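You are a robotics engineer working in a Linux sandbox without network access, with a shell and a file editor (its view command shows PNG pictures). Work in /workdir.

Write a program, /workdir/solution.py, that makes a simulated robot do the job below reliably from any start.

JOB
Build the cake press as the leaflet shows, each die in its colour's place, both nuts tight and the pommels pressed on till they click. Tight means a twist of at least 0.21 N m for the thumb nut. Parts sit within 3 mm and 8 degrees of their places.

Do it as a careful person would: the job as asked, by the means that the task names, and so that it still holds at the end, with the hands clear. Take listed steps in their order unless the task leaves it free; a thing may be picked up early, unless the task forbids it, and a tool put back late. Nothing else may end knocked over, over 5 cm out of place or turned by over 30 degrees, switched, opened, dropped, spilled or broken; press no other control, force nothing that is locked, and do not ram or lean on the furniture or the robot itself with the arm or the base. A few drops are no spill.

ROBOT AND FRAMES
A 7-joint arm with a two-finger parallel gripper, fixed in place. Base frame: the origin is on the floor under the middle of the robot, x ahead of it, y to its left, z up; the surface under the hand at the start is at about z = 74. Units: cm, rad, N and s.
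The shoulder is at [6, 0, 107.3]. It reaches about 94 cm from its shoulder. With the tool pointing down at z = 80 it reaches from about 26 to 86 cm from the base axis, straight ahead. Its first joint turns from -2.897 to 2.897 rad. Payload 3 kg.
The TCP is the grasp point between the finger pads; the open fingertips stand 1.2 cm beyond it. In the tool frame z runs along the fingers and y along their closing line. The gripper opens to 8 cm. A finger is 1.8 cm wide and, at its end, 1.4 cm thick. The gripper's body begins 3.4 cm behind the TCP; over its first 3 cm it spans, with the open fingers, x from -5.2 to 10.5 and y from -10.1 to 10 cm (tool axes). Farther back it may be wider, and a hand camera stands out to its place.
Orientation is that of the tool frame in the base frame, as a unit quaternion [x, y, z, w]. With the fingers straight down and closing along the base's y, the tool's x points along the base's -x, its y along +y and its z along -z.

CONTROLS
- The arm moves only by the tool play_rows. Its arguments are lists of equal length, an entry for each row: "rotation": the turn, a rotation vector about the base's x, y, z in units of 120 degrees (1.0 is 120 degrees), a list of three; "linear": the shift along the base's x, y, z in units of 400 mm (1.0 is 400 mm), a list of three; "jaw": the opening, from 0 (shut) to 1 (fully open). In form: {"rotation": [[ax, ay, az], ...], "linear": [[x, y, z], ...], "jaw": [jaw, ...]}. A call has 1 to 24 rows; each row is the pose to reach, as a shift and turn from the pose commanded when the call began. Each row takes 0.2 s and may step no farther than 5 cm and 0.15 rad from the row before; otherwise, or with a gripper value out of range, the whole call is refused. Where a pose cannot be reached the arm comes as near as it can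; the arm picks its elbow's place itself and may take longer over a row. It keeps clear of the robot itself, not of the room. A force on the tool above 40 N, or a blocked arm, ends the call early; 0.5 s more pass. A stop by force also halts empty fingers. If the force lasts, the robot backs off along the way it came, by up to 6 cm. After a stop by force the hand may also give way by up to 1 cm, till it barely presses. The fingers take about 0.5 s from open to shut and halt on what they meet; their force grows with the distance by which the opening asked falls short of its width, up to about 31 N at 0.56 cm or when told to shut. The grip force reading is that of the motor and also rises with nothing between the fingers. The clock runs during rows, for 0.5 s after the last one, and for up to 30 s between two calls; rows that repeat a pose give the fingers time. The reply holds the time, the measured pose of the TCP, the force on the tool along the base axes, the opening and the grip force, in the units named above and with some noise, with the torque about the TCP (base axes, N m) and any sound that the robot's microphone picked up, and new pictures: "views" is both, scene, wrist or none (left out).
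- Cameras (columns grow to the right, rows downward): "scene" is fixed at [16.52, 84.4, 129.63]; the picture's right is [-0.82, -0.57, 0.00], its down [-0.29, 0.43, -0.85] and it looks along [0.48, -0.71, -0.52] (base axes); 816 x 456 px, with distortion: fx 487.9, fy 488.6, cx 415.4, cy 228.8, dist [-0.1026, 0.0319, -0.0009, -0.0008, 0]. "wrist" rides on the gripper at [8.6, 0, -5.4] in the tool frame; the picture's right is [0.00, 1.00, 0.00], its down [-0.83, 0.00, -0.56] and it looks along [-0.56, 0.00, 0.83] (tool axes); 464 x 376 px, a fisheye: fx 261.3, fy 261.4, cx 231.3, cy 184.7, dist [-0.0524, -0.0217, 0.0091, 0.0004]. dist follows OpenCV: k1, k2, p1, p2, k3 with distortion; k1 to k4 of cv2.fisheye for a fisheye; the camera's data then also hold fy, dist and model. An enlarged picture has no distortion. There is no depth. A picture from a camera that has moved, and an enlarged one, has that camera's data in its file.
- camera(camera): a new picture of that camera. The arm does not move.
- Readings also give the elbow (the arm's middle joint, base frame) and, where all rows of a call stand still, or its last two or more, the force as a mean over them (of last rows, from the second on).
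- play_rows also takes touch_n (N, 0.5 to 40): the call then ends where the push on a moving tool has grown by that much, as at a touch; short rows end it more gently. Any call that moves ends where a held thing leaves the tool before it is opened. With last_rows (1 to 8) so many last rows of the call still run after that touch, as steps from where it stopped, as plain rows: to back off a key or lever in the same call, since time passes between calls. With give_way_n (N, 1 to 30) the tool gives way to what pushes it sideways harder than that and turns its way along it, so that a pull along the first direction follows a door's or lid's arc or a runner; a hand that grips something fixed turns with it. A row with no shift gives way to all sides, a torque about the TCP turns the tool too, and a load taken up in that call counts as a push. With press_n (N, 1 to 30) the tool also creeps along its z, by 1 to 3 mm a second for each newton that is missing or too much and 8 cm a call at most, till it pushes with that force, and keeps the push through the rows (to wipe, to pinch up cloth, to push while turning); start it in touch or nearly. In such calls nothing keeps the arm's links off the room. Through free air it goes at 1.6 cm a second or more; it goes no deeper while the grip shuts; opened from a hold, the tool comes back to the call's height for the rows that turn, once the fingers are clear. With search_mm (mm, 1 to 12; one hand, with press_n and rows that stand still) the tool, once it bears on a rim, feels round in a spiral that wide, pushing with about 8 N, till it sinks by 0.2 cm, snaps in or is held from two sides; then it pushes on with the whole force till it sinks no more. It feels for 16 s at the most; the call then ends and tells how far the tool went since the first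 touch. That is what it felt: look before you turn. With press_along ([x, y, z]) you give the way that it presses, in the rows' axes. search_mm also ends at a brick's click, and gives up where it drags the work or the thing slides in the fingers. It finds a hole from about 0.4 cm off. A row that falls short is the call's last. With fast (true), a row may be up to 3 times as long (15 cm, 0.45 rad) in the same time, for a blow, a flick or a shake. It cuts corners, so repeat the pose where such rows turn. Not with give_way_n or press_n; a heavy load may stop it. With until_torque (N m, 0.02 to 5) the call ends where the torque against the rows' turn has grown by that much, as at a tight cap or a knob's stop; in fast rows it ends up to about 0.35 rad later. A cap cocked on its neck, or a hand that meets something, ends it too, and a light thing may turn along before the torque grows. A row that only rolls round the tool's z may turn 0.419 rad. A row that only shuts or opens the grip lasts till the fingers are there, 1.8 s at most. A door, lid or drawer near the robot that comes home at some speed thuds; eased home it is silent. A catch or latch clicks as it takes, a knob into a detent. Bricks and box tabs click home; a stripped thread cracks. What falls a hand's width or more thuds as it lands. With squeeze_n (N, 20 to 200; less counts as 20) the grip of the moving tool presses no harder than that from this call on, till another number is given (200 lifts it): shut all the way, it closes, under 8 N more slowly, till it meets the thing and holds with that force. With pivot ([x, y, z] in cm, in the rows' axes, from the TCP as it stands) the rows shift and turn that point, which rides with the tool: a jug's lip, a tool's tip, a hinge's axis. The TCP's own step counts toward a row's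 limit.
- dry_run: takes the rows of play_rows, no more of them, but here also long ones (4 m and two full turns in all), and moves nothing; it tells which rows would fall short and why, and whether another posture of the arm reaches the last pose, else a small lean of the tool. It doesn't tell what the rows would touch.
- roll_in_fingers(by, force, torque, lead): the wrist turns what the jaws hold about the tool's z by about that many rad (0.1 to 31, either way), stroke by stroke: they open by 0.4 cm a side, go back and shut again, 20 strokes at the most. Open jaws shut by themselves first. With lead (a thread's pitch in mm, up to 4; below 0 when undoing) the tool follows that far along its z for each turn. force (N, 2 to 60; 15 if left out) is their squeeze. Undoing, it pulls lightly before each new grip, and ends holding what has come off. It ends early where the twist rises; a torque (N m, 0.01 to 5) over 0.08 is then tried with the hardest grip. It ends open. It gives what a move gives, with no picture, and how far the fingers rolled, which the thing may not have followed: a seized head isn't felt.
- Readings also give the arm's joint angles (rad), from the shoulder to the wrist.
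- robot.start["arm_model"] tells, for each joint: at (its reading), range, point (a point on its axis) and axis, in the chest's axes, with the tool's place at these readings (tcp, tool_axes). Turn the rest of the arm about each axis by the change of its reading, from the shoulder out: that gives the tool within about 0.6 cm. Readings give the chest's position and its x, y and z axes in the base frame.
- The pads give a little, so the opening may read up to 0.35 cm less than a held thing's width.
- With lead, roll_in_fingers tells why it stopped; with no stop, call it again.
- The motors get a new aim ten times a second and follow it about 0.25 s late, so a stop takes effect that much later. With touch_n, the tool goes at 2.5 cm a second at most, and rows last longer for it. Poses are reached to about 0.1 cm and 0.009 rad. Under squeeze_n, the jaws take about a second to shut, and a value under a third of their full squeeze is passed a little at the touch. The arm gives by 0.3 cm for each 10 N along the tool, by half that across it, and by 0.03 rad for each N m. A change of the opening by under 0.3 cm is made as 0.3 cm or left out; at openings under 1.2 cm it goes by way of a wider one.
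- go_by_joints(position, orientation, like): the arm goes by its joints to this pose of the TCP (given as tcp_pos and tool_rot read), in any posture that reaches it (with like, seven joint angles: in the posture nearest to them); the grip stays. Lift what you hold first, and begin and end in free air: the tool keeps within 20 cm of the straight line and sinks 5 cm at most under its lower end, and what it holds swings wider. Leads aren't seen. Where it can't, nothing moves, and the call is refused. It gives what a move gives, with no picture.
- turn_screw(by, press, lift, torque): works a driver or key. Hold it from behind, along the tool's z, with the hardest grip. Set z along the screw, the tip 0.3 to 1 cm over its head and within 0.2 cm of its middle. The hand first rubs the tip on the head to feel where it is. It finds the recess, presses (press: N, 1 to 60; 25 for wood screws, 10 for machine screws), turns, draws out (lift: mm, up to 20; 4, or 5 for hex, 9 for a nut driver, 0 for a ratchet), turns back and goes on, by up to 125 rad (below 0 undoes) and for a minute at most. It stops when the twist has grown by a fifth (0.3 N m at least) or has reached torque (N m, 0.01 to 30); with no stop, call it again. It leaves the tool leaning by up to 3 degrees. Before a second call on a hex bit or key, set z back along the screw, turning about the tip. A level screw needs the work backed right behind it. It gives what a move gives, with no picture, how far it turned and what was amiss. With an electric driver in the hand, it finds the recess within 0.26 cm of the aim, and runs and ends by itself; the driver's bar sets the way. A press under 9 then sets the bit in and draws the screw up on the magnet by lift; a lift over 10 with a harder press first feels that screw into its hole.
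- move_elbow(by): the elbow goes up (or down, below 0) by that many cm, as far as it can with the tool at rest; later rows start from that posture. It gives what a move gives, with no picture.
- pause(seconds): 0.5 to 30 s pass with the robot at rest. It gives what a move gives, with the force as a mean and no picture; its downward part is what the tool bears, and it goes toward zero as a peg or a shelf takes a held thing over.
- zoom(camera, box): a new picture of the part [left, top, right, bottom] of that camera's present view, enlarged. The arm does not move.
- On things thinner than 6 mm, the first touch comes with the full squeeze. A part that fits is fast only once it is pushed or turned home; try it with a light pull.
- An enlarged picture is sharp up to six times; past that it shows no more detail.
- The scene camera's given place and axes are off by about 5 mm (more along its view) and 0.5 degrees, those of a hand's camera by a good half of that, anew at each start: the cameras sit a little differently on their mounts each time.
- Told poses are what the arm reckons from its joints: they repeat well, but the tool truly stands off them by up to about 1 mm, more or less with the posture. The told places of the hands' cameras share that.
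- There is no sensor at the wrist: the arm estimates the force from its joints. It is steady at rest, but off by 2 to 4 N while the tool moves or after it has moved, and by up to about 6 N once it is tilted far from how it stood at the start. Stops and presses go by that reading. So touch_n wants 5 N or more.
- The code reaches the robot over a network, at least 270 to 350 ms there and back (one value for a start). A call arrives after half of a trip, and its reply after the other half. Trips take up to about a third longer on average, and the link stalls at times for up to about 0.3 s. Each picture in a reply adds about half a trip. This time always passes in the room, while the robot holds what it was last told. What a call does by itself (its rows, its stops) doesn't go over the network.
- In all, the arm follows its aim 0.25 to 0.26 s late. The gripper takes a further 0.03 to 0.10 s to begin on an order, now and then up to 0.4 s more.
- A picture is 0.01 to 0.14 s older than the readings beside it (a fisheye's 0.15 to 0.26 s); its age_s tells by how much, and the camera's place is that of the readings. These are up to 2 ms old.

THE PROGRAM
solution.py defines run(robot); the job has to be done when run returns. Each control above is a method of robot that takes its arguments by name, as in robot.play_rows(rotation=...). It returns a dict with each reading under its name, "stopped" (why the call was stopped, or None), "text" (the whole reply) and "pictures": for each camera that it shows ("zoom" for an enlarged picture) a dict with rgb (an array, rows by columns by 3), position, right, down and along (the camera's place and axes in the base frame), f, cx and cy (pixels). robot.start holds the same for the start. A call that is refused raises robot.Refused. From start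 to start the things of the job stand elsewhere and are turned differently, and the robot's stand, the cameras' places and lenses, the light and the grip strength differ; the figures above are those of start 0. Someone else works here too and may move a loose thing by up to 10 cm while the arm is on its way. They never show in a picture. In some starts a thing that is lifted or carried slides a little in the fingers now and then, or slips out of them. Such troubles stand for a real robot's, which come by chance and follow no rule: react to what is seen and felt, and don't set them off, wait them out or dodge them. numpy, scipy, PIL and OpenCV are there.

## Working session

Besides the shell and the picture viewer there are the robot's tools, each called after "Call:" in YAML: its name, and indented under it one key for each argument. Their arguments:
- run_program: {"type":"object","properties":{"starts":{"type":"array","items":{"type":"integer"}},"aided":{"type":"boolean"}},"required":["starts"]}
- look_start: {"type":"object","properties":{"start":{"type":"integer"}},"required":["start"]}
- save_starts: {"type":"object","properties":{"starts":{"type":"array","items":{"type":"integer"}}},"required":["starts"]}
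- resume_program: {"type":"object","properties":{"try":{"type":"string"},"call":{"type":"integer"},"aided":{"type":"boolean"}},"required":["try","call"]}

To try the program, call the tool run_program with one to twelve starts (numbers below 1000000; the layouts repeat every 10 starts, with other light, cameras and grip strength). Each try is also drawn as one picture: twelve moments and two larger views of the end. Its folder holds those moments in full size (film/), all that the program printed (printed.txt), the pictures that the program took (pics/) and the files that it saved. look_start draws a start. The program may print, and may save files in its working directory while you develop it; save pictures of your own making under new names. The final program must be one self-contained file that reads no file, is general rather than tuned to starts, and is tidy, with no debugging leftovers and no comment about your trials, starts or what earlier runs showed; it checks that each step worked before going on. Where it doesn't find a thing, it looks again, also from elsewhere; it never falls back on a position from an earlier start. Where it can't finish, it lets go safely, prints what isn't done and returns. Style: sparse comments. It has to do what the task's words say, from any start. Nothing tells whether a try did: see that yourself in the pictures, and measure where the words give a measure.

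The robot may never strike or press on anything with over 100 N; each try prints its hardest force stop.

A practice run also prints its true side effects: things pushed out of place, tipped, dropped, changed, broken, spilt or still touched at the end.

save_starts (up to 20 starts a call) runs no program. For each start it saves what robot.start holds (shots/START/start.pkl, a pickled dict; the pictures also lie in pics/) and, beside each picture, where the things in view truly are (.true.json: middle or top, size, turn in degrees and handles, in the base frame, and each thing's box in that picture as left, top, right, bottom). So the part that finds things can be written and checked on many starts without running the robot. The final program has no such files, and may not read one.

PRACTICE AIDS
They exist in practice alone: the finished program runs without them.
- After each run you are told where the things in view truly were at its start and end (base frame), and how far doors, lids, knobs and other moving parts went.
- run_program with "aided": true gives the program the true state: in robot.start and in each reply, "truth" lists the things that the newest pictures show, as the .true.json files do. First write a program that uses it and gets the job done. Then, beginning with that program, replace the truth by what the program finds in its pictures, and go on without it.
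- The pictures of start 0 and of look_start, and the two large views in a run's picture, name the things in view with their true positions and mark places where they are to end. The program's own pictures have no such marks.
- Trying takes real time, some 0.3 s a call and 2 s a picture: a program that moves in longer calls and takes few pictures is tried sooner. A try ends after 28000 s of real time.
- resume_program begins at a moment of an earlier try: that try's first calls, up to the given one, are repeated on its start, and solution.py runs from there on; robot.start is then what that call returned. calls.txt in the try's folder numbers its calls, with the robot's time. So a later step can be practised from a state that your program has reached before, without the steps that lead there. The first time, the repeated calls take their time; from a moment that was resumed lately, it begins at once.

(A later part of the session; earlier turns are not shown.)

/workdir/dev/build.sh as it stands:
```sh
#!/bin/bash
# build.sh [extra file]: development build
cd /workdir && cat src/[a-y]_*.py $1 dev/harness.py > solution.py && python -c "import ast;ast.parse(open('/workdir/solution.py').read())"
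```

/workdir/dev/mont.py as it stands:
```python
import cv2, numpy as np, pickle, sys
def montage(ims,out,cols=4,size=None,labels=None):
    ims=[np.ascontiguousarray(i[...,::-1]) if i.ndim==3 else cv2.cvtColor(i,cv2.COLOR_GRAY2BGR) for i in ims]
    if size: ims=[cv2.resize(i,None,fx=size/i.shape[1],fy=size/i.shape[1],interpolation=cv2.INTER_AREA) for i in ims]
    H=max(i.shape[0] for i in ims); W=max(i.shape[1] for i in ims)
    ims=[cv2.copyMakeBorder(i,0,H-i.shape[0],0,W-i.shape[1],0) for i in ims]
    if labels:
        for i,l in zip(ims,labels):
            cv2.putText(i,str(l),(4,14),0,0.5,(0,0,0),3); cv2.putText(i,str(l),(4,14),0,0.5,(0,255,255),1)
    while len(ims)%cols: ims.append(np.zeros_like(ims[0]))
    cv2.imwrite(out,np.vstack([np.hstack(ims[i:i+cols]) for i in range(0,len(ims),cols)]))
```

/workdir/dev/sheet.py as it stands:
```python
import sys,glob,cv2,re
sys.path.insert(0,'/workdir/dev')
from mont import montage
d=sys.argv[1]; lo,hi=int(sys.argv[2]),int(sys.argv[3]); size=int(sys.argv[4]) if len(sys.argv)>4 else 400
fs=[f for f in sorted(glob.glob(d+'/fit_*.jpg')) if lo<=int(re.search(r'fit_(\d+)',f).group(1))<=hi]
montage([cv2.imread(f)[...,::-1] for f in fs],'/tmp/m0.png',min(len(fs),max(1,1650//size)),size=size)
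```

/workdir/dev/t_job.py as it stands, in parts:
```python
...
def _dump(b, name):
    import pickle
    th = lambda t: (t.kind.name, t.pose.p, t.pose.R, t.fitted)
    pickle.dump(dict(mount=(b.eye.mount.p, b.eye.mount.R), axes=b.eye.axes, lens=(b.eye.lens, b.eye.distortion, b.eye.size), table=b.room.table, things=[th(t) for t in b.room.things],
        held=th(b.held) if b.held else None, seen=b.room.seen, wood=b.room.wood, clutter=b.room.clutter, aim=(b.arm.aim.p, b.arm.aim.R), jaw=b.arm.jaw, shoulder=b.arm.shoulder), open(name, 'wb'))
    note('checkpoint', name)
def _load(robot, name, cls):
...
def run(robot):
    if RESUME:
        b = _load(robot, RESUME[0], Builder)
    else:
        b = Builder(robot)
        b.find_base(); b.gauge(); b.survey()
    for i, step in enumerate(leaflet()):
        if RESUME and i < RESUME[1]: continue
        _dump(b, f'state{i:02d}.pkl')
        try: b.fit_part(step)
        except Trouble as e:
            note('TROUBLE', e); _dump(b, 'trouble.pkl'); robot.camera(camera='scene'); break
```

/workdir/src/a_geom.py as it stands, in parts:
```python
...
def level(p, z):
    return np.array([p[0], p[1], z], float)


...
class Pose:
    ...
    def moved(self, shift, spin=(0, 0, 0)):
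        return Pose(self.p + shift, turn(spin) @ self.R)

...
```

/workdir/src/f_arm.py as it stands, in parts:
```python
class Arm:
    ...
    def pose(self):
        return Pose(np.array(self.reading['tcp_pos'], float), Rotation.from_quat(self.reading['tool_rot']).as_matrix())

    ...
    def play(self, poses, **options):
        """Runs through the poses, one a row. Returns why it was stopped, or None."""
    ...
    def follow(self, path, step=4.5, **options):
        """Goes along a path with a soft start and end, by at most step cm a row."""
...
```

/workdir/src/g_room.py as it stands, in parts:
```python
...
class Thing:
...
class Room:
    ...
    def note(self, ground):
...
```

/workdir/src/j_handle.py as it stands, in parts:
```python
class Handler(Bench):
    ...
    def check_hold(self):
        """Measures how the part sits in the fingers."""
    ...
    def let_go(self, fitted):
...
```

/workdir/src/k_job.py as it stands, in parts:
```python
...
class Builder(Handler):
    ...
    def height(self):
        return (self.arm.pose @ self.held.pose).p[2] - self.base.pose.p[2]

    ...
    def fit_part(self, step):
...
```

View /tmp/m0.png

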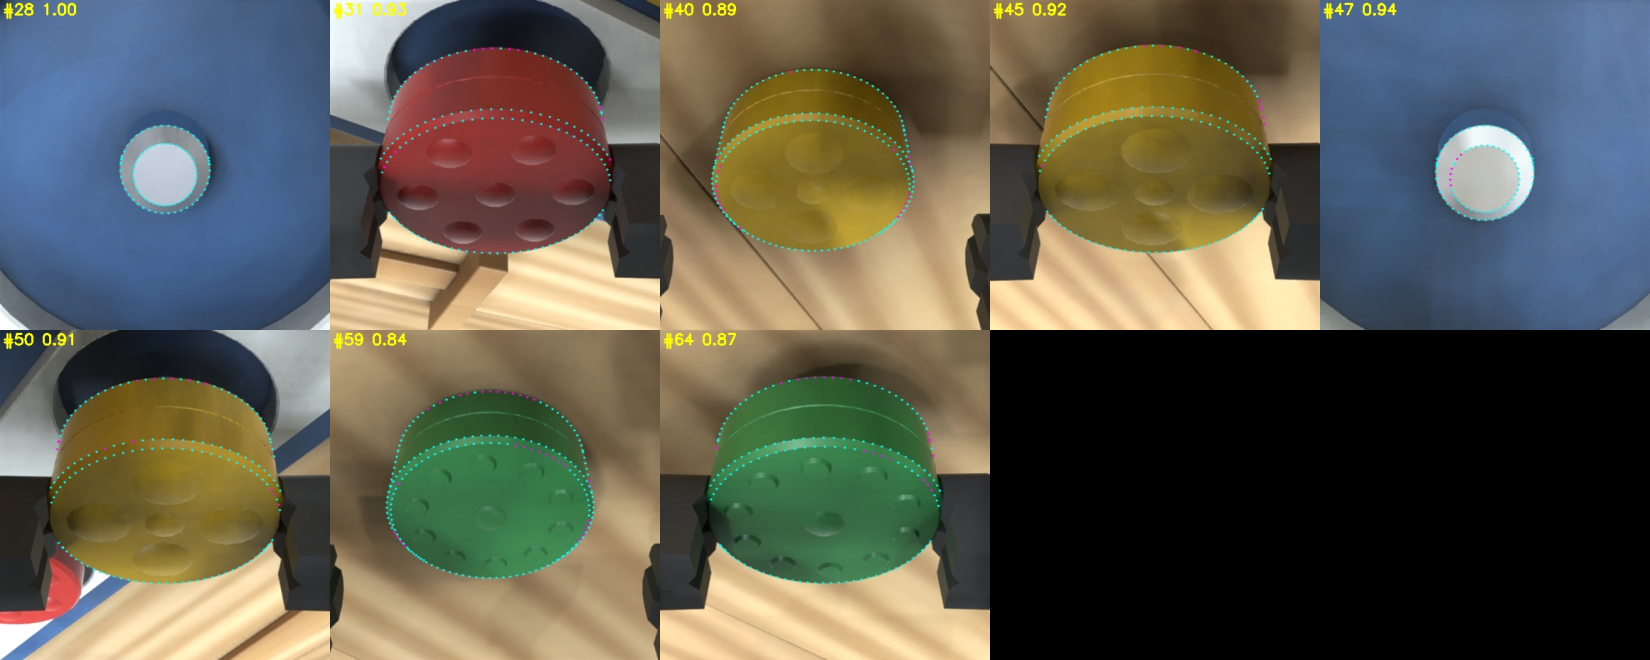

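```bash
cd /workdir && python - <<'E'
s=open('src/k_job.py').read()
s+='''
    def recover(self):
        """After a mishap, leaves the hand empty and clear of things."""
        arm, held = self.arm, self.held
        if held and arm.opening < held.kind.width - 0.5:
            self.room.things.append(Thing(held.kind, Pose(level(arm.pose.p, self.room.table))))
            self.held = None
        arm.follow([arm.aim.moved(3 * Z)], 0.5, touch_n=8)
'''
open('src/k_job.py','w').write(s)
s=open('dev/t_job.py').read()
i=s.index("        try: b.fit_part(step)")
s=s[:i]+'''        for attempt in range(3):
            try: b.fit_part(step); break
            except Trouble as e:
                note('TROUBLE', e); _dump(b, 'trouble.pkl'); robot.camera(camera='scene')
                if b.held and b.arm.opening > b.held.kind.width - 0.5: return
                b.recover()
        else: return
'''
open('dev/t_job.py','w').write(s)
E
sed -i "s#^RESUME = .*#RESUME = ('/workdir/runs/012_start0/state03.pkl', 3)#" dev/t_job.py; dev/build.sh dev/t_job.py; head -3 runs/012_start0/calls.txt; tail -2 runs/012_start0/calls.txt
```

```text
1 1.7 s play_rows
2 3.9 s play_rows
3 4.3 s zoom
156 288.9 s play_rows
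157 289.2 s camera
```

Call:
resume_program:
  try: "012_start0"
  call: 145

```text
start 0: the program ran to its end; ended at 445 s after 95 calls; force stops 0; side effects: cp plunger1 is still touched; picture: runs/013_start0/film.png
truly, at the start (base frame, cm): press base middle [59.4, 6.5, 79.1], turned -95.0 degrees; bed plate middle [73.3, 0.0, 75.6], turned -87.0 degrees; guide bar middle [48.0, 5.5, 74.5], turned 83.0 degrees; yellow pattern die middle [39.5, 42.6, 74.8], turned 155.0 degrees; forming tube middle [52.6, 36.4, 75.7], turned -101.0 degrees; plunger middle [65.3, -23.6, 78.6], turned 165.0 degrees; guide bush middle [55.3, -27.7, 74.9], turned -119.0 degrees; red pattern die middle [79.7, 43.9, 74.8], turned 19.0 degrees; forming tube middle [63.1, 30.4, 75.7], turned 12.0 degrees; plunger middle [59.8, -15.5, 78.6], turned 20.0 degrees; guide bush middle [80.3, -11.4, 74.9], turned -107.0 degrees; green pattern die middle [33.5, 16.7, 74.8], turned -57.0 degrees; forming tube middle [62.4, 39.7, 75.7], turned 26.0 degrees; plunger middle [48.2, -33.8, 78.6], turned 166.0 degrees; guide bush middle [50.7, -16.1, 74.9], turned -150.0 degrees; black pommel middle [76.6, -25.6, 75.4], turned -15.0 degrees
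truly, at the end (base frame, cm): press base middle [59.4, 6.5, 79.1], turned -95.0 degrees; bed plate middle [59.5, 6.5, 76.0], turned -95.0 degrees; guide bar middle [48.0, 5.5, 74.5], turned 83.0 degrees; yellow pattern die middle [60.1, 14.2, 76.4], turned 30.0 degrees; forming tube middle [60.1, 14.3, 77.3], turned -110.0 degrees; plunger middle [65.3, -23.6, 78.6], turned 165.0 degrees; guide bush middle [55.3, -27.7, 74.9], turned -119.0 degrees; red pattern die middle [59.5, 6.5, 76.4], turned -2.0 degrees; forming tube middle [59.5, 6.6, 77.3], turned -8.0 degrees; plunger middle [59.5, 6.6, 83.2], turned 65.0 degrees; guide bush middle [80.3, -11.4, 74.9], turned -107.0 degrees; green pattern die middle [58.8, -1.3, 76.4], turned -51.0 degrees; forming tube middle [58.8, -1.3, 77.3], turned 26.0 degrees; plunger middle [48.2, -33.8, 78.6], turned 166.0 degrees; guide bush middle [50.7, -16.1, 74.9], turned -150.0 degrees; black pommel middle [76.6, -25.6, 75.4], turned -15.0 degrees
```

```bash
cd /workdir/runs/013_start0 && grep -v 'inspect\|checkp' log.txt | cut -c1-120
```

```text
#5 sight green die 0.837 [0.121 -0.011 0.014] -0 [15 0 -0]
#8 grip 4.24 30.6
#10 hold green die 0.888 [0.034 -0.017 1.995] [0.04 -0.017 -0.046] [-0.099 0.311 -0] 4.24
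#12 target green die 0.883 [0.044 0.038 0.078] 49.432
#15 hold green die 0.92 [0.053 -0.011 1.984] [0.02 0.006 -0.011] [-0.119 0.145 -0] 4.24
#17 lowered green die True 0.006 [-0.01 0.015 -0.072] [0.6 0.2 2.4]
#24 sight tube 0.762 [0.156 0.065 -0.028] 0 [15 0 -0]
#27 grip 4.84 31
#29 hold tube 0.798 [-0.018 -0.003 3.087] [0.001 -0.003 0.035] [-0.214 0.366 0] 4.84
#31 target tube 0.776 [-0.047 0.101 0.062] 15.013
#34 hold tube 0.805 [-0.005 -0.006 3.081] [0.013 -0.002 -0.006] [0.032 0.092 0] 4.84
#36 lowered tube False -0.061 [0.039 0.001 -0.123] [0.9 -1 4.1]
#43 sight tube 0.746 [0.232 0.054 0.02] 0 [15 0 -0]
#46 grip 4.89 31.5
#48 hold tube 0.803 [-0.011 -0.008 3.031] [-0.016 -0.008 -0.014] [-0.168 0.302 0] 4.89
#50 target tube 0.92 [0.034 0.023 -0.102] 26.648
#53 hold tube 0.83 [-0.002 -0.011 3.028] [0.008 -0.002 -0.003] [0.059 0.069 -0] 4.89
#55 lowered tube True -0.068 [0.017 0.036 0.034] [1.1 1.2 1.8]
#62 sight tube 0.802 [0.172 0.067 -0.055] 0 [15 0 -0]
#65 grip 4.9 31.1
#67 hold tube 0.809 [-0.026 -0.024 2.995] [-0.011 -0.024 0.015] [-0.217 0.209 0] 4.9
#69 target tube 0.921 [0.022 0.046 -0.004] 48.201
#72 hold tube 0.83 [-0.017 -0.023 2.992] [0.009 0.001 -0.002] [-0.031 0.152 0] 4.9
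#74 lowered tube True -0.052 [0.021 -0.001 -0.048] [0.1 -0.5 2.5]
#82 sight plunger 0.893 [0.009 -0.076 0.022] 0 [-5 0 -0]
#85 grip 1 30.5
#87 hold plunger 0.896 [-0.025 -0.035 8.023] [-0.024 -0.035 0.013] [-0.107 0.182 -0] 1
#89 target plunger 0.878 [-0.071 0.126 -0.084] 16
#92 hold plunger 0.898 [-0.023 -0.006 8.014] [0.002 0.029 -0.009] [-0.192 -0.103 -0] 1
#94 lowered plunger True 1.436 [0.006 -0.001 1.52] [1 0 2]
#94 TROUBLE the plunger did not go home
#95 end 411.23 4.07
```

```bash
cd /workdir && python - <<'E'
s=open('dev/t_job.py').read()
i=s.index('RESUME = None') if 'RESUME = None' in s else s.index('RESUME = (')
open('dev/state.py','w').write(s[:i]); open('dev/t_job.py','w').write('\n'+s[i:])
s=open('dev/build.sh').read().replace('$1 dev/harness.py','dev/state.py $1 dev/harness.py'); open('dev/build.sh','w').write(s)
E
cat > dev/t_x.py <<'E'

def run(robot):
    b = _load(robot, '/workdir/runs/013_start0/trouble.pkl', Builder); arm = b.arm
    for i in range(6):
        s = arm.follow([arm.aim.moved(-0.15 * Z)], 0.05); r = robot.pause(seconds=0.5); arm.reading = r
        note(s, b.height(), r['mean force'], r['ft_torque'])
        if abs(r['mean force'][2]) > 15: break
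    b.check_hold()
    t = b.let_go(True)
    robot.zoom(camera='scene', box=[380, 170, 540, 260])
E
dev/build.sh dev/t_x.py
```

```text
(no output)
```

Call:
resume_program:
  try: "013_start0"
  call: 239

```text
start 0: the program ran to its end; ended at 468 s after 16 calls; force stops 0; side effects: none; picture: runs/014_start0/film.png
truly, at the start (base frame, cm): press base middle [59.4, 6.5, 79.1], turned -95.0 degrees; bed plate middle [73.3, 0.0, 75.6], turned -87.0 degrees; guide bar middle [48.0, 5.5, 74.5], turned 83.0 degrees; yellow pattern die middle [39.5, 42.6, 74.8], turned 155.0 degrees; forming tube middle [52.6, 36.4, 75.7], turned -101.0 degrees; plunger middle [65.3, -23.6, 78.6], turned 165.0 degrees; guide bush middle [55.3, -27.7, 74.9], turned -119.0 degrees; red pattern die middle [79.7, 43.9, 74.8], turned 19.0 degrees; forming tube middle [63.1, 30.4, 75.7], turned 12.0 degrees; plunger middle [59.8, -15.5, 78.6], turned 20.0 degrees; guide bush middle [80.3, -11.4, 74.9], turned -107.0 degrees; green pattern die middle [33.5, 16.7, 74.8], turned -57.0 degrees; forming tube middle [62.4, 39.7, 75.7], turned 26.0 degrees; plunger middle [48.2, -33.8, 78.6], turned 166.0 degrees; guide bush middle [50.7, -16.1, 74.9], turned -150.0 degrees; black pommel middle [76.6, -25.6, 75.4], turned -15.0 degrees
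truly, at the end (base frame, cm): press base middle [59.4, 6.5, 79.1], turned -95.0 degrees; bed plate middle [59.5, 6.5, 76.0], turned -95.0 degrees; guide bar middle [48.0, 5.5, 74.5], turned 83.0 degrees; yellow pattern die middle [60.1, 14.3, 76.4], turned 30.0 degrees; forming tube middle [60.1, 14.2, 77.3], turned -110.0 degrees; plunger middle [65.3, -23.6, 78.6], turned 165.0 degrees; guide bush middle [55.3, -27.7, 74.9], turned -119.0 degrees; forming tube middle [59.5, 6.6, 77.3], turned -10.0 degrees; plunger middle [59.6, 6.6, 83.0], turned 64.0 degrees; guide bush middle [80.3, -11.4, 74.9], turned -107.0 degrees; green pattern die middle [58.8, -1.3, 76.4], turned -51.0 degrees; forming tube middle [58.8, -1.3, 77.3], turned 26.0 degrees; plunger middle [48.2, -33.8, 78.6], turned 166.0 degrees; guide bush middle [50.7, -16.1, 74.9], turned -150.0 degrees; black pommel middle [76.6, -25.6, 75.4], turned -15.0 degrees; black pommel middle [79.3, -33.8, 75.4], turned 112.0 degrees
```

```bash
cd /workdir/runs/014_start0 && cat log.txt | cut -c1-120; ls pics
```

```text
#2 None 3.176 [-0.44 -0.25 4.09] [0.04 0.04 0.06]
#4 None 3.066 [-1.02 0.09 5.86] [0.02 0.02 0]
#6 None 2.986 [-1.38 0.09 6.7] [0.01 -0.06 -0.01]
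#8 None 2.846 [-1.97 -0.03 8.77] [-0.02 -0.01 0.02]
#10 None 2.806 [-2.22 0.31 10.46] [-0.04 0.12 0.02]
#12 None 2.736 [-2.61 0.08 11.44] [-0.04 0.04 0.04]
#13 hold plunger 0.78 [0.015 0.015 7.987] [0.038 0.021 -0.027] [-0.128 0.381 0] 1
#16 end 364.186 0.618
297_zoom.json
297_zoom.png
300_zoom.json
300_zoom.png
```

View /tmp/leaf.png

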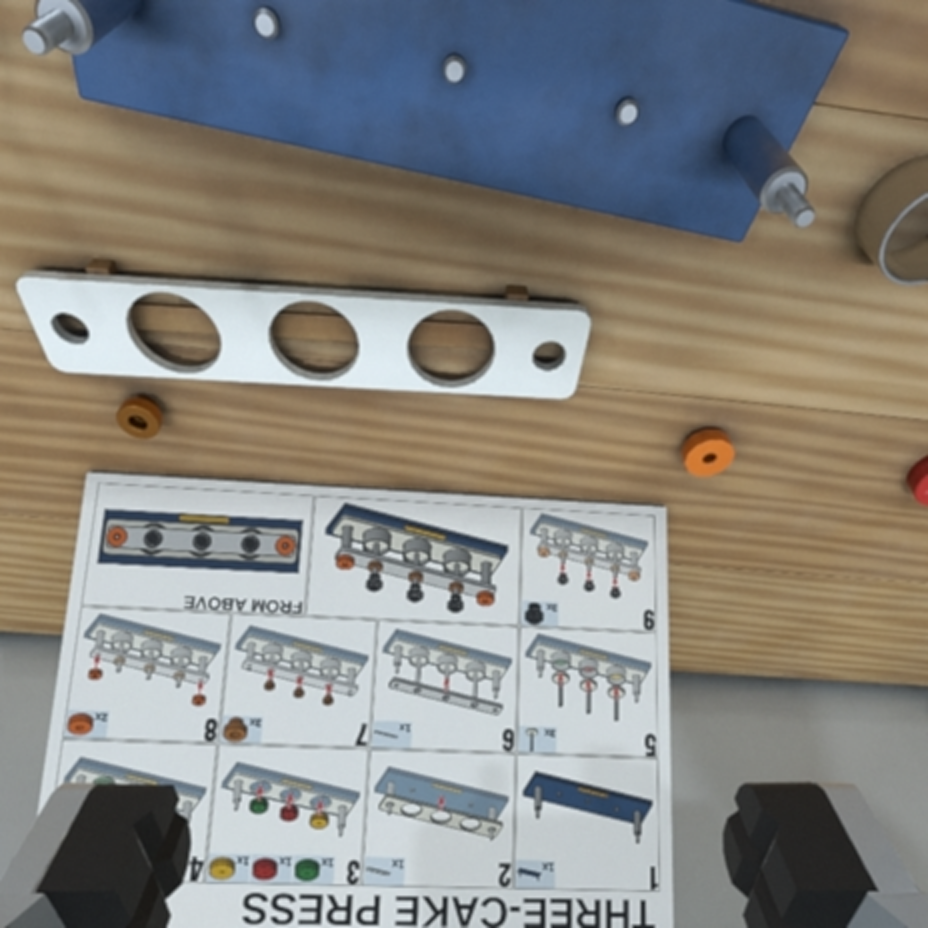

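```bash
cd /workdir && cat > dev/t_x.py <<'E'

def run(robot):
    b = _load(robot, '/workdir/runs/013_start0/trouble.pkl', Builder); arm = b.arm
    b.check_hold()
    for i in range(24):
        s = arm.play([arm.aim.moved(-k * 0.05 * Z) for k in (1, 2, 3, 4, 4, 4, 4)]); r = arm.reading
        note(s, b.height(), (arm.pose @ b.held.pose).p[:2], r['mean force'], r['ft_torque'])
        if abs(r['mean force'][2]) > 26: break
    b.check_hold()
    arm.play([arm.aim] * 2)
    t = b.let_go(True)
    robot.zoom(camera='scene', box=[380, 170, 540, 260])
E
dev/build.sh dev/t_x.py
```

```text
(no output)
```

Call:
resume_program:
  try: "013_start0"
  call: 239

```text
start 0: the program ran to its end; ended at 483 s after 20 calls; force stops 0; side effects: none; picture: runs/015_start0/film.png
truly, at the start (base frame, cm): press base middle [59.4, 6.5, 79.1], turned -95.0 degrees; bed plate middle [73.3, 0.0, 75.6], turned -87.0 degrees; guide bar middle [48.0, 5.5, 74.5], turned 83.0 degrees; yellow pattern die middle [39.5, 42.6, 74.8], turned 155.0 degrees; forming tube middle [52.6, 36.4, 75.7], turned -101.0 degrees; plunger middle [65.3, -23.6, 78.6], turned 165.0 degrees; guide bush middle [55.3, -27.7, 74.9], turned -119.0 degrees; red pattern die middle [79.7, 43.9, 74.8], turned 19.0 degrees; forming tube middle [63.1, 30.4, 75.7], turned 12.0 degrees; plunger middle [59.8, -15.5, 78.6], turned 20.0 degrees; guide bush middle [80.3, -11.4, 74.9], turned -107.0 degrees; green pattern die middle [33.5, 16.7, 74.8], turned -57.0 degrees; forming tube middle [62.4, 39.7, 75.7], turned 26.0 degrees; plunger middle [48.2, -33.8, 78.6], turned 166.0 degrees; guide bush middle [50.7, -16.1, 74.9], turned -150.0 degrees; black pommel middle [76.6, -25.6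, 75.4], turned -15.0 degrees
truly, at the end (base frame, cm): press base middle [59.4, 6.5, 79.1], turned -95.0 degrees; bed plate middle [59.5, 6.5, 76.0], turned -95.0 degrees; guide bar middle [48.0, 5.5, 74.5], turned 83.0 degrees; yellow pattern die middle [60.1, 14.3, 76.4], turned 30.0 degrees; forming tube middle [60.1, 14.2, 77.3], turned -110.0 degrees; plunger middle [65.3, -23.6, 78.6], turned 165.0 degrees; guide bush middle [55.3, -27.7, 74.9], turned -119.0 degrees; forming tube middle [59.5, 6.6, 77.3], turned -10.0 degrees; plunger middle [59.6, 6.6, 81.9], turned 64.0 degrees; guide bush middle [80.3, -11.4, 74.9], turned -107.0 degrees; green pattern die middle [58.8, -1.3, 76.4], turned -51.0 degrees; forming tube middle [58.8, -1.3, 77.3], turned 26.0 degrees; plunger middle [48.2, -33.8, 78.6], turned 166.0 degrees; guide bush middle [50.7, -16.1, 74.9], turned -150.0 degrees; black pommel middle [76.6, -25.6, 75.4], turned -15.0 degrees; black pommel middle [79.3, -33.8, 75.4], turned 112.0 degrees
```

```bash
cd /workdir/runs/$(ls /workdir/runs | tail -1) && pwd && cat log.txt | cut -c1-120; ls pics; python /workdir/dev/sheet.py . 0 99 464
```

```text
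/workdir/runs/015_start0
#1 hold plunger 0.878 [-0.051 -0.013 7.989] [-0.028 -0.008 -0.025] [0.027 -0.074 0] 1
#2 None 3.131 [59.539 6.714] [-0.98 -0.07 5.11] [0.09 0.05 0.01]
#3 None 3.031 [59.569 6.694] [-1.59 0.2 7.5] [-0.02 0.11 0.01]
#4 None 2.891 [59.569 6.694] [-2.06 0.19 9.8] [-0.1 0.14 0.05]
#5 None 2.841 [59.569 6.684] [-2.82 -0.09 10.95] [-0.07 0.07 0.04]
#6 None 2.681 [59.569 6.704] [-3.2 -0.93 12.2] [0.05 0.1 -0.01]
#7 None 2.522 [59.59 6.681] [-2.08 -1.12 12.24] [0.12 0.15 0.02]
#8 None 2.352 [59.583 6.695] [-1.83 -1.8 12.1] [0.2 0.13 0.01]
#9 None 2.082 [59.603 6.705] [-1.11 -1.31 11.94] [-0.08 0.14 -0.02]
#10 None 1.852 [59.59 6.701] [-1.45 -0.05 12.54] [0.04 0.17 -0.01]
#11 None 1.712 [59.61 6.691] [-1.04 0.21 12.54] [0 0.27 -0.08]
#12 None 1.612 [59.596 6.704] [-1.68 -0.1 15.16] [-0.01 0.16 0.04]
#13 None 1.612 [59.606 6.704] [-3.43 -0.32 19.98] [-0.03 0.19 0.05]
#14 None 1.602 [59.626 6.704] [-5.08 -0.61 24.38] [-0.04 0.23 0.05]
#15 None 1.592 [59.686 6.714] [-6.39 -0.9 28.84] [-0.04 0.26 0.05]
#16 hold plunger 0.63 [0.066 0.028 7.992] [0.117 0.042 0.004] [-0.245 1.084 -0.002] 1
#20 end 221.491 0.637
285_zoom.json
285_zoom.png
301_zoom.json
301_zoom.png
305_zoom.json
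305_zoom.png
```

```bash
cd /workdir && ls -la . src dev && wc -l src/* && cat src/a_geom.py src/b_shapes.py src/c_parts.py
```

```text
.:
total 92
drwxr-xr-x  8 agent agent  4096 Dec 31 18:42 .
drwxr-xr-x 22 root  root   4096 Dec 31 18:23 ..
drwxr-xr-x  2 agent agent  4096 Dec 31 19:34 dev
drwxr-xr-x  2 agent agent  4096 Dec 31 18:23 pics
drwxr-xr-x 25 agent agent  4096 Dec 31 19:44 runs
drwxr-xr-x 22 agent agent  4096 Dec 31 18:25 shots
-rw-r--r--  1 agent agent 57980 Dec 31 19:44 solution.py
drwxr-xr-x  2 agent agent  4096 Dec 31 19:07 src
drwxr-xr-x  3 agent agent  4096 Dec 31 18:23 start0

dev:
total 104
drwxr-xr-x 2 agent agent 4096 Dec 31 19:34 .
drwxr-xr-x 8 agent agent 4096 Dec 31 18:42 ..
-rw-r--r-- 1 agent agent 2713 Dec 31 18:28 base.py
-rwxr-xr-x 1 agent agent  207 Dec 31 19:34 build.sh
-rw-r--r-- 1 agent agent 3106 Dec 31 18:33 cal1.py
-rw-r--r-- 1 agent agent 2400 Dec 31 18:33 cal2.py
-rw-r--r-- 1 agent agent  762 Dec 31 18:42 common.py
-rw-r--r-- 1 agent agent 1038 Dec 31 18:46 d1.py
-rw-r--r-- 1 agent agent 1185 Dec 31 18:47 d2.py
-rw-r--r-- 1 agent agent 1970 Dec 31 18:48 d3.py
-rw-r--r-- 1 agent agent 2327 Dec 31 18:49 d4.py
-rw-r--r-- 1 agent agent 2794 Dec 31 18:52 det1.py
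-rw-r--r-- 1 agent agent 1838 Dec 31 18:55 det2.py
-rw-r--r-- 1 agent agent 2019 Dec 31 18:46 dims.py
-rw-r--r-- 1 agent agent 2038 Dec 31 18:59 harness.py
-rw-r--r-- 1 agent agent  768 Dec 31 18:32 mont.py
-rw-r--r-- 1 agent agent 1248 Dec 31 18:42 prof.py
-rw-r--r-- 1 agent agent  391 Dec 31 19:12 sheet.py
-rw-r--r-- 1 agent agent 1804 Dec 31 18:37 st1.py
-rw-r--r-- 1 agent agent 1351 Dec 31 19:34 state.py
-rw-r--r-- 1 agent agent  430 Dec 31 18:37 stats.py
-rw-r--r-- 1 agent agent 1423 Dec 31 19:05 t_fine.py
-rw-r--r-- 1 agent agent  661 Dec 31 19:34 t_job.py
-rw-r--r-- 1 agent agent  269 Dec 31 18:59 t_survey.py
-rw-r--r-- 1 agent agent  511 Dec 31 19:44 t_x.py
-rw-r--r-- 1 agent agent  359 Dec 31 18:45 v1.py

src:
total 80
drwxr-xr-x 2 agent agent 4096 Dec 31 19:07 .
drwxr-xr-x 8 agent agent 4096 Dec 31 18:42 ..
-rw-r--r-- 1 agent agent 2503 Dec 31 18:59 a_geom.py
-rw-r--r-- 1 agent agent 4040 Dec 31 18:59 b_shapes.py
-rw-r--r-- 1 agent agent 3431 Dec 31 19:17 c_parts.py
-rw-r--r-- 1 agent agent 6179 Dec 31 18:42 d_view.py
-rw-r--r-- 1 agent agent 4864 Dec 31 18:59 e_map.py
-rw-r--r-- 1 agent agent 4478 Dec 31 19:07 f_arm.py
-rw-r--r-- 1 agent agent 5856 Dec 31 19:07 g_room.py
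-rw-r--r-- 1 agent agent 3421 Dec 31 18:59 h_eye.py
-rw-r--r-- 1 agent agent 7354 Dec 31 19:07 i_bench.py
-rw-r--r-- 1 agent agent 5631 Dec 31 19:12 j_handle.py
-rw-r--r-- 1 agent agent 6323 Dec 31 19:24 k_job.py
   95 src/a_geom.py
   83 src/b_shapes.py
   64 src/c_parts.py
  119 src/d_view.py
   85 src/e_map.py
   97 src/f_arm.py
  111 src/g_room.py
   69 src/h_eye.py
  144 src/i_bench.py
  112 src/j_handle.py
  129 src/k_job.py
 1108 total
"""Builds the three-cake press with one arm and its wrist camera. Units: cm, rad, N."""
import itertools
from dataclasses import dataclass, field

import cv2
import numpy as np
from scipy import ndimage
from scipy.optimize import least_squares
from scipy.spatial.transform import Rotation

X, Y, Z = np.eye(3)
DOWN = np.diag([-1.0, 1.0, -1.0])


class Trouble(Exception):
    """A step did not work."""


def turn(vector):
    return Rotation.from_rotvec(vector).as_matrix()


def turn_of(matrix):
    return Rotation.from_matrix(matrix).as_rotvec()


def unit(v):
    return v / np.maximum(np.linalg.norm(v, axis=-1, keepdims=True), 1e-9)


def heading(angle):
    return np.stack([np.cos(angle), np.sin(angle), np.zeros_like(angle)], -1)


def wrap(angle, span=2 * np.pi):
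    return (angle + span / 2) % span - span / 2


def apart(a, b):
    return float(np.hypot(a[0] - b[0], a[1] - b[1]))


def level(p, z):
    return np.array([p[0], p[1], z], float)


def swing(a, b):
    """The shortest turn that takes direction a to direction b."""
    axis = np.cross(a, b)
    return unit(axis) * np.arctan2(np.linalg.norm(axis), a @ b)


def grid(*axes):
    """All sums of steps along the given (direction, reach, step) axes."""
    lines = [np.outer(np.arange(-round(reach / step), round(reach / step) + 1) * step, way)
             for way, reach, step in axes]
    points = np.zeros((1, 3))
    for line in lines:
        points = (points[:, None] + line).reshape(-1, 3)
    return points


@dataclass
class Pose:
    p: np.ndarray
    R: np.ndarray = field(default_factory=lambda: np.eye(3))

    def __matmul__(self, other):
        return Pose(self.p + self.R @ other.p, self.R @ other.R)

    def inverse(self):
        return Pose(-self.R.T @ self.p, self.R.T)

    def out(self, points):
        return np.asarray(points, float) @ self.R.T + self.p

    def into(self, points):
        return (np.asarray(points, float) - self.p) @ self.R

    def moved(self, shift, spin=(0, 0, 0)):
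        return Pose(self.p + shift, turn(spin) @ self.R)

    def gap(self, other):
        return float(np.linalg.norm(other.p - self.p)), float(np.linalg.norm(turn_of(other.R @ self.R.T)))

    def toward(self, other, share):
        return self.moved(share * (other.p - self.p), share * turn_of(other.R @ self.R.T))

    @property
    def tilt(self):
        return float(np.arccos(np.clip(self.R[2, 2], -1, 1)))

    @property
    def yaw(self):
        return float(np.arctan2(self.R[1, 0], self.R[0, 0]))


# Shapes. edges(eye) gives the edge points seen from there, each with the direction across its edge.

def across(points, tangents, eye):
    return unit(np.cross(tangents, points - eye))


def circle(radius, centre, count):
    angles = (np.arange(count) + 0.5) * 2 * np.pi / count
    return radius * heading(angles) + centre, heading(angles + np.pi / 2)


class Turned:
    """A solid of revolution, given by its half section as (radius, height) corners."""
    CELL = 0.01

    def __init__(self, *section, above=-1.0):
        self.section = np.array(section, float)
        self.radius, self.height = self.section.max(0)
        self.above = above
        solid = np.zeros((int(self.height / self.CELL) + 9, int(self.radius / self.CELL) + 9), np.uint8)
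        cv2.fillPoly(solid, [np.round(self.section / self.CELL).astype(np.int32) + [0, 4]], 1)
        self.solid = cv2.erode(solid, np.ones((3, 3), np.uint8)) > 0

    def rings(self):
        corners = self.section[np.linalg.norm(self.section - np.roll(self.section, 1, 0), axis=1) > 0.3]
        middles = (self.section + np.roll(self.section, 1, 0))[np.abs(np.diff(self.section[:, 1], prepend=0)) > 3] / 2
        return np.vstack([circle(r, h * Z, int(1 + 7 * r))[0] for r, h in (*corners, *middles)])

    def edges(self, eye):
        points, normals = [], []
        sides = np.roll(self.section, -1, 0) - self.section
        ways = unit(sides)
        distance, bearing = np.hypot(eye[0], eye[1]) + 1e-6, np.arctan2(eye[1], eye[0])
        for i, (r, h) in enumerate(self.section):
            if r > 0 and ways[i] @ ways[i - 1] < 0.93:
                p, t = circle(r, h * Z, int(30 + 25 * r))
                points.append(p)
                normals.append(across(p, t, eye))
            nr, nz = ways[i, 1], -ways[i, 0]
            length = np.linalg.norm(sides[i])
            if nr > 0.05 and length > 0.2:
                count = int(3 + 4 * length)
                rs, hs = (self.section[i] + np.outer((np.arange(count) + 0.5) / count, sides[i])).T
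                cosine = (rs * nr + (hs - eye[2]) * nz) / (distance * nr)
                ok = np.abs(cosine) < 1
                for sign in (1, -1):
                    out = heading(bearing + sign * np.arccos(cosine[ok]))
                    points.append(out * rs[ok, None] + np.outer(hs[ok], Z))
                    normals.append(out * nr + nz * Z)
        points, normals = np.vstack(points), np.vstack(normals)
        rays = points[:, None] + unit(eye - points)[:, None] * np.geomspace(0.03, 11, 90)[:, None]
        rows = np.clip(rays[..., 2] / self.CELL + 4.5, 0, self.solid.shape[0] - 1).astype(int)
        cols = np.clip(np.hypot(rays[..., 0], rays[..., 1]) / self.CELL + 0.5, 0, self.solid.shape[1] - 1)
        seen = ~self.solid[rows, cols.astype(int)].any(1) & (points[:, 2] > self.above)
        return points[seen], normals[seen]


class Drawn:
    """Level rectangles (x, y, z, length, width) and circles (x, y, z, radius)."""

    def __init__(self, rectangles=(), circles=()):
        parts = [circle(r, np.array([x, y, z]), int(24 + 18 * r)) for x, y, z, r in circles]
        for x, y, z, length, width in rectangles:
            for sign in (1, -1):
                for along, other, a, b in ((X, Y, length, width), (Y, X, width, length)):
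                    steps = np.linspace(-1, 1, int(8 + 1.5 * a)) * max(a / 2 - 0.8, 0.3 * a)
                    parts.append((np.outer(steps, along) + sign * b / 2 * other + [x, y, z],
                                  np.tile(along, (len(steps), 1))))
        self.points, self.tangents = (np.vstack(p) for p in zip(*parts))

    def edges(self, eye):
        return self.points, across(self.points, self.tangents, eye)


class Group:
    def __init__(self, *members):
        self.members = [(shape, np.array(at, float)) for shape, at in members]

    def edges(self, eye):
        found = [(shape.edges(eye - at), at) for shape, at in self.members]
        return np.vstack([e[0] + at for e, at in found]), np.vstack([e[1] for e, _ in found])


# The press. Heights count from each part's underside; the base's frame lies in the middle of its top,
# with x along it and the yellow stripe toward -y.

PITCH, SPAN = 7.8, 13.5
BASE_THICK, SHOULDER, STUD_TOP = 1.6, 6.15, 8.6

PEG = Turned((0, 0), (0.5, 0), (0.5, 0.45), (0.35, 0.6), (0, 0.6), above=0.1)
POST = Turned((0, 0), (0.9, 0), (0.9, SHOULDER - 0.15), (0.75, SHOULDER), (0.4, SHOULDER),
              (0.4, STUD_TOP - 0.1), (0.3, STUD_TOP), (0, STUD_TOP), above=4.5)
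STRIPE = Drawn([(0, -3.8, 0, 8, 1)])
PEGS = Group(*((PEG, k * PITCH * X) for k in (-1, 0, 1)))
POSTS = Group((POST, -SPAN * X), (POST, SPAN * X))
BASE = Group((STRIPE, 0 * X), (PEGS, 0 * X), (POSTS, 0 * X))


def drilled(length, width, thick, big, small):
    holes = [(k * PITCH, 0, thick, big) for k in (-1, 0, 1)] + [(k * SPAN, 0, thick, small) for k in (-1, 1)]
    return Drawn([(0, 0, thick, length - 0.06, width - 0.06)], holes)


DIE = Turned((0, 0), (2.13, 0), (2.2, 0.07), (2.2, 1.5), (2.1, 1.6), (0, 1.6), above=0.02)
TUBE = Turned((2.26, 0.05), (2.46, 0.05), (2.46, 3.38), (2.26, 3.38))
PLUNGER = Turned((0, 0), (2.05, 0), (2.2, 0.15), (2.2, 0.91), (0.5, 0.91), (0.5, 9.05), (0.35, 9.2), (0, 9.2))
BUSH = Turned((0.55, 0), (0.7, 0), (0.795, 0.1), (0.795, 1.04), (1.3, 1.04), (1.3, 1.86), (1.26, 1.9),
              (0.61, 1.9), (0.55, 1.84))
NUT = Turned((0.44, 0), (0.9, 0), (0.9, 0.58), (1.61, 0.58), (1.61, 1.72), (0.52, 1.72), (0.44, 1.64), above=0.3)
POMMEL = Turned((0, 0), (0.98, 0), (0.98, 1.58), (1.5, 1.58), (1.5, 2.38), (1.22, 2.66), (0.85, 2.89),
                (0.45, 3.04), (0, 3.1))

# What shows of a seat from above.
DIE_TOP, TUBE_TOP = Turned(*DIE.section, above=1.0), Turned(*TUBE.section, above=3.0)
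STEM_TOP, STUD = Turned(*PLUNGER.section, above=8.0), Turned(*POST.section, above=7.4)


@dataclass(eq=False)
class Kind:
    name: str
    count: int
    shape: object
    width: float
    height: float
    tips: float           # height of the fingertips in the grasp
    face: tuple           # radius and height of the circle that shows best from above
    tint: tuple           # ranges of log red/green, green/blue and brightness against the wood
    length: float = 0.0


ANY = (-9, 9)
PALE = ((-0.38, -0.05), (-0.48, -0.1), (-0.25, 9))
YELLOW = Kind('yellow die', 1, DIE, 4.4, 1.6, 0.88, (2.2, 1.55), ((-0.3, 0.2), (0.17, 9), ANY))
RED = Kind('red die', 1, DIE, 4.4, 1.6, 0.88, (2.2, 1.55), ((0.2, 9), (-9, 0.1), ANY))
GREEN = Kind('green die', 1, DIE, 4.4, 1.6, 0.88, (2.2, 1.55), ((-9, -0.38), (-0.2, 9), ANY))
TUBES = Kind('tube', 3, TUBE, 4.92, 3.4, 1.8, (2.36, 3.4), ((-0.2, 0.2), (-0.25, 0.17), (-9, 0.3)))
PLUNGERS = Kind('plunger', 3, PLUNGER, 1.0, 9.2, 6.8, (2.2, 0.9), PALE)
BUSHES = Kind('bush', 3, BUSH, 2.6, 1.9, 0.9, (1.3, 1.9), ((-0.25, 0.45), (-0.25, 9), ANY))
NUTS = Kind('thumb nut', 2, NUT, 3.2, 1.72, 0.35, (1.6, 1.7), ((0.1, 9), (-0.25, 9), ANY))
POMMELS = Kind('pommel', 3, POMMEL, 3.0, 3.1, 1.1, (1.5, 2.3), ((-0.4, 0.02), (-0.55, -0.05), (-9, -0.1)))
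ROUND = (YELLOW, RED, GREEN, TUBES, PLUNGERS, BUSHES, NUTS, POMMELS)
PLATE = Kind('bed plate', 1, drilled(31, 5.8, 0.8, 2.51, 0.98), 5.8, 0.8, 0.1, (2.5, 2.0), PALE, 31)
BAR = Kind('guide bar', 1, drilled(30, 3.6, 1.0, 0.87, 0.48), 3.6, 1.0, 0.25, (0.85, 1.0), PALE, 30)
STAND = Kind('base', 1, BASE, 9.0, 0, 0, (0, BASE_THICK), ((-9, -0.25), (-9, -0.36), ANY), 32)
REST = Kind('rest under the plate', 1, None, 8.5, 1.2, 0, (), (), 27)
```

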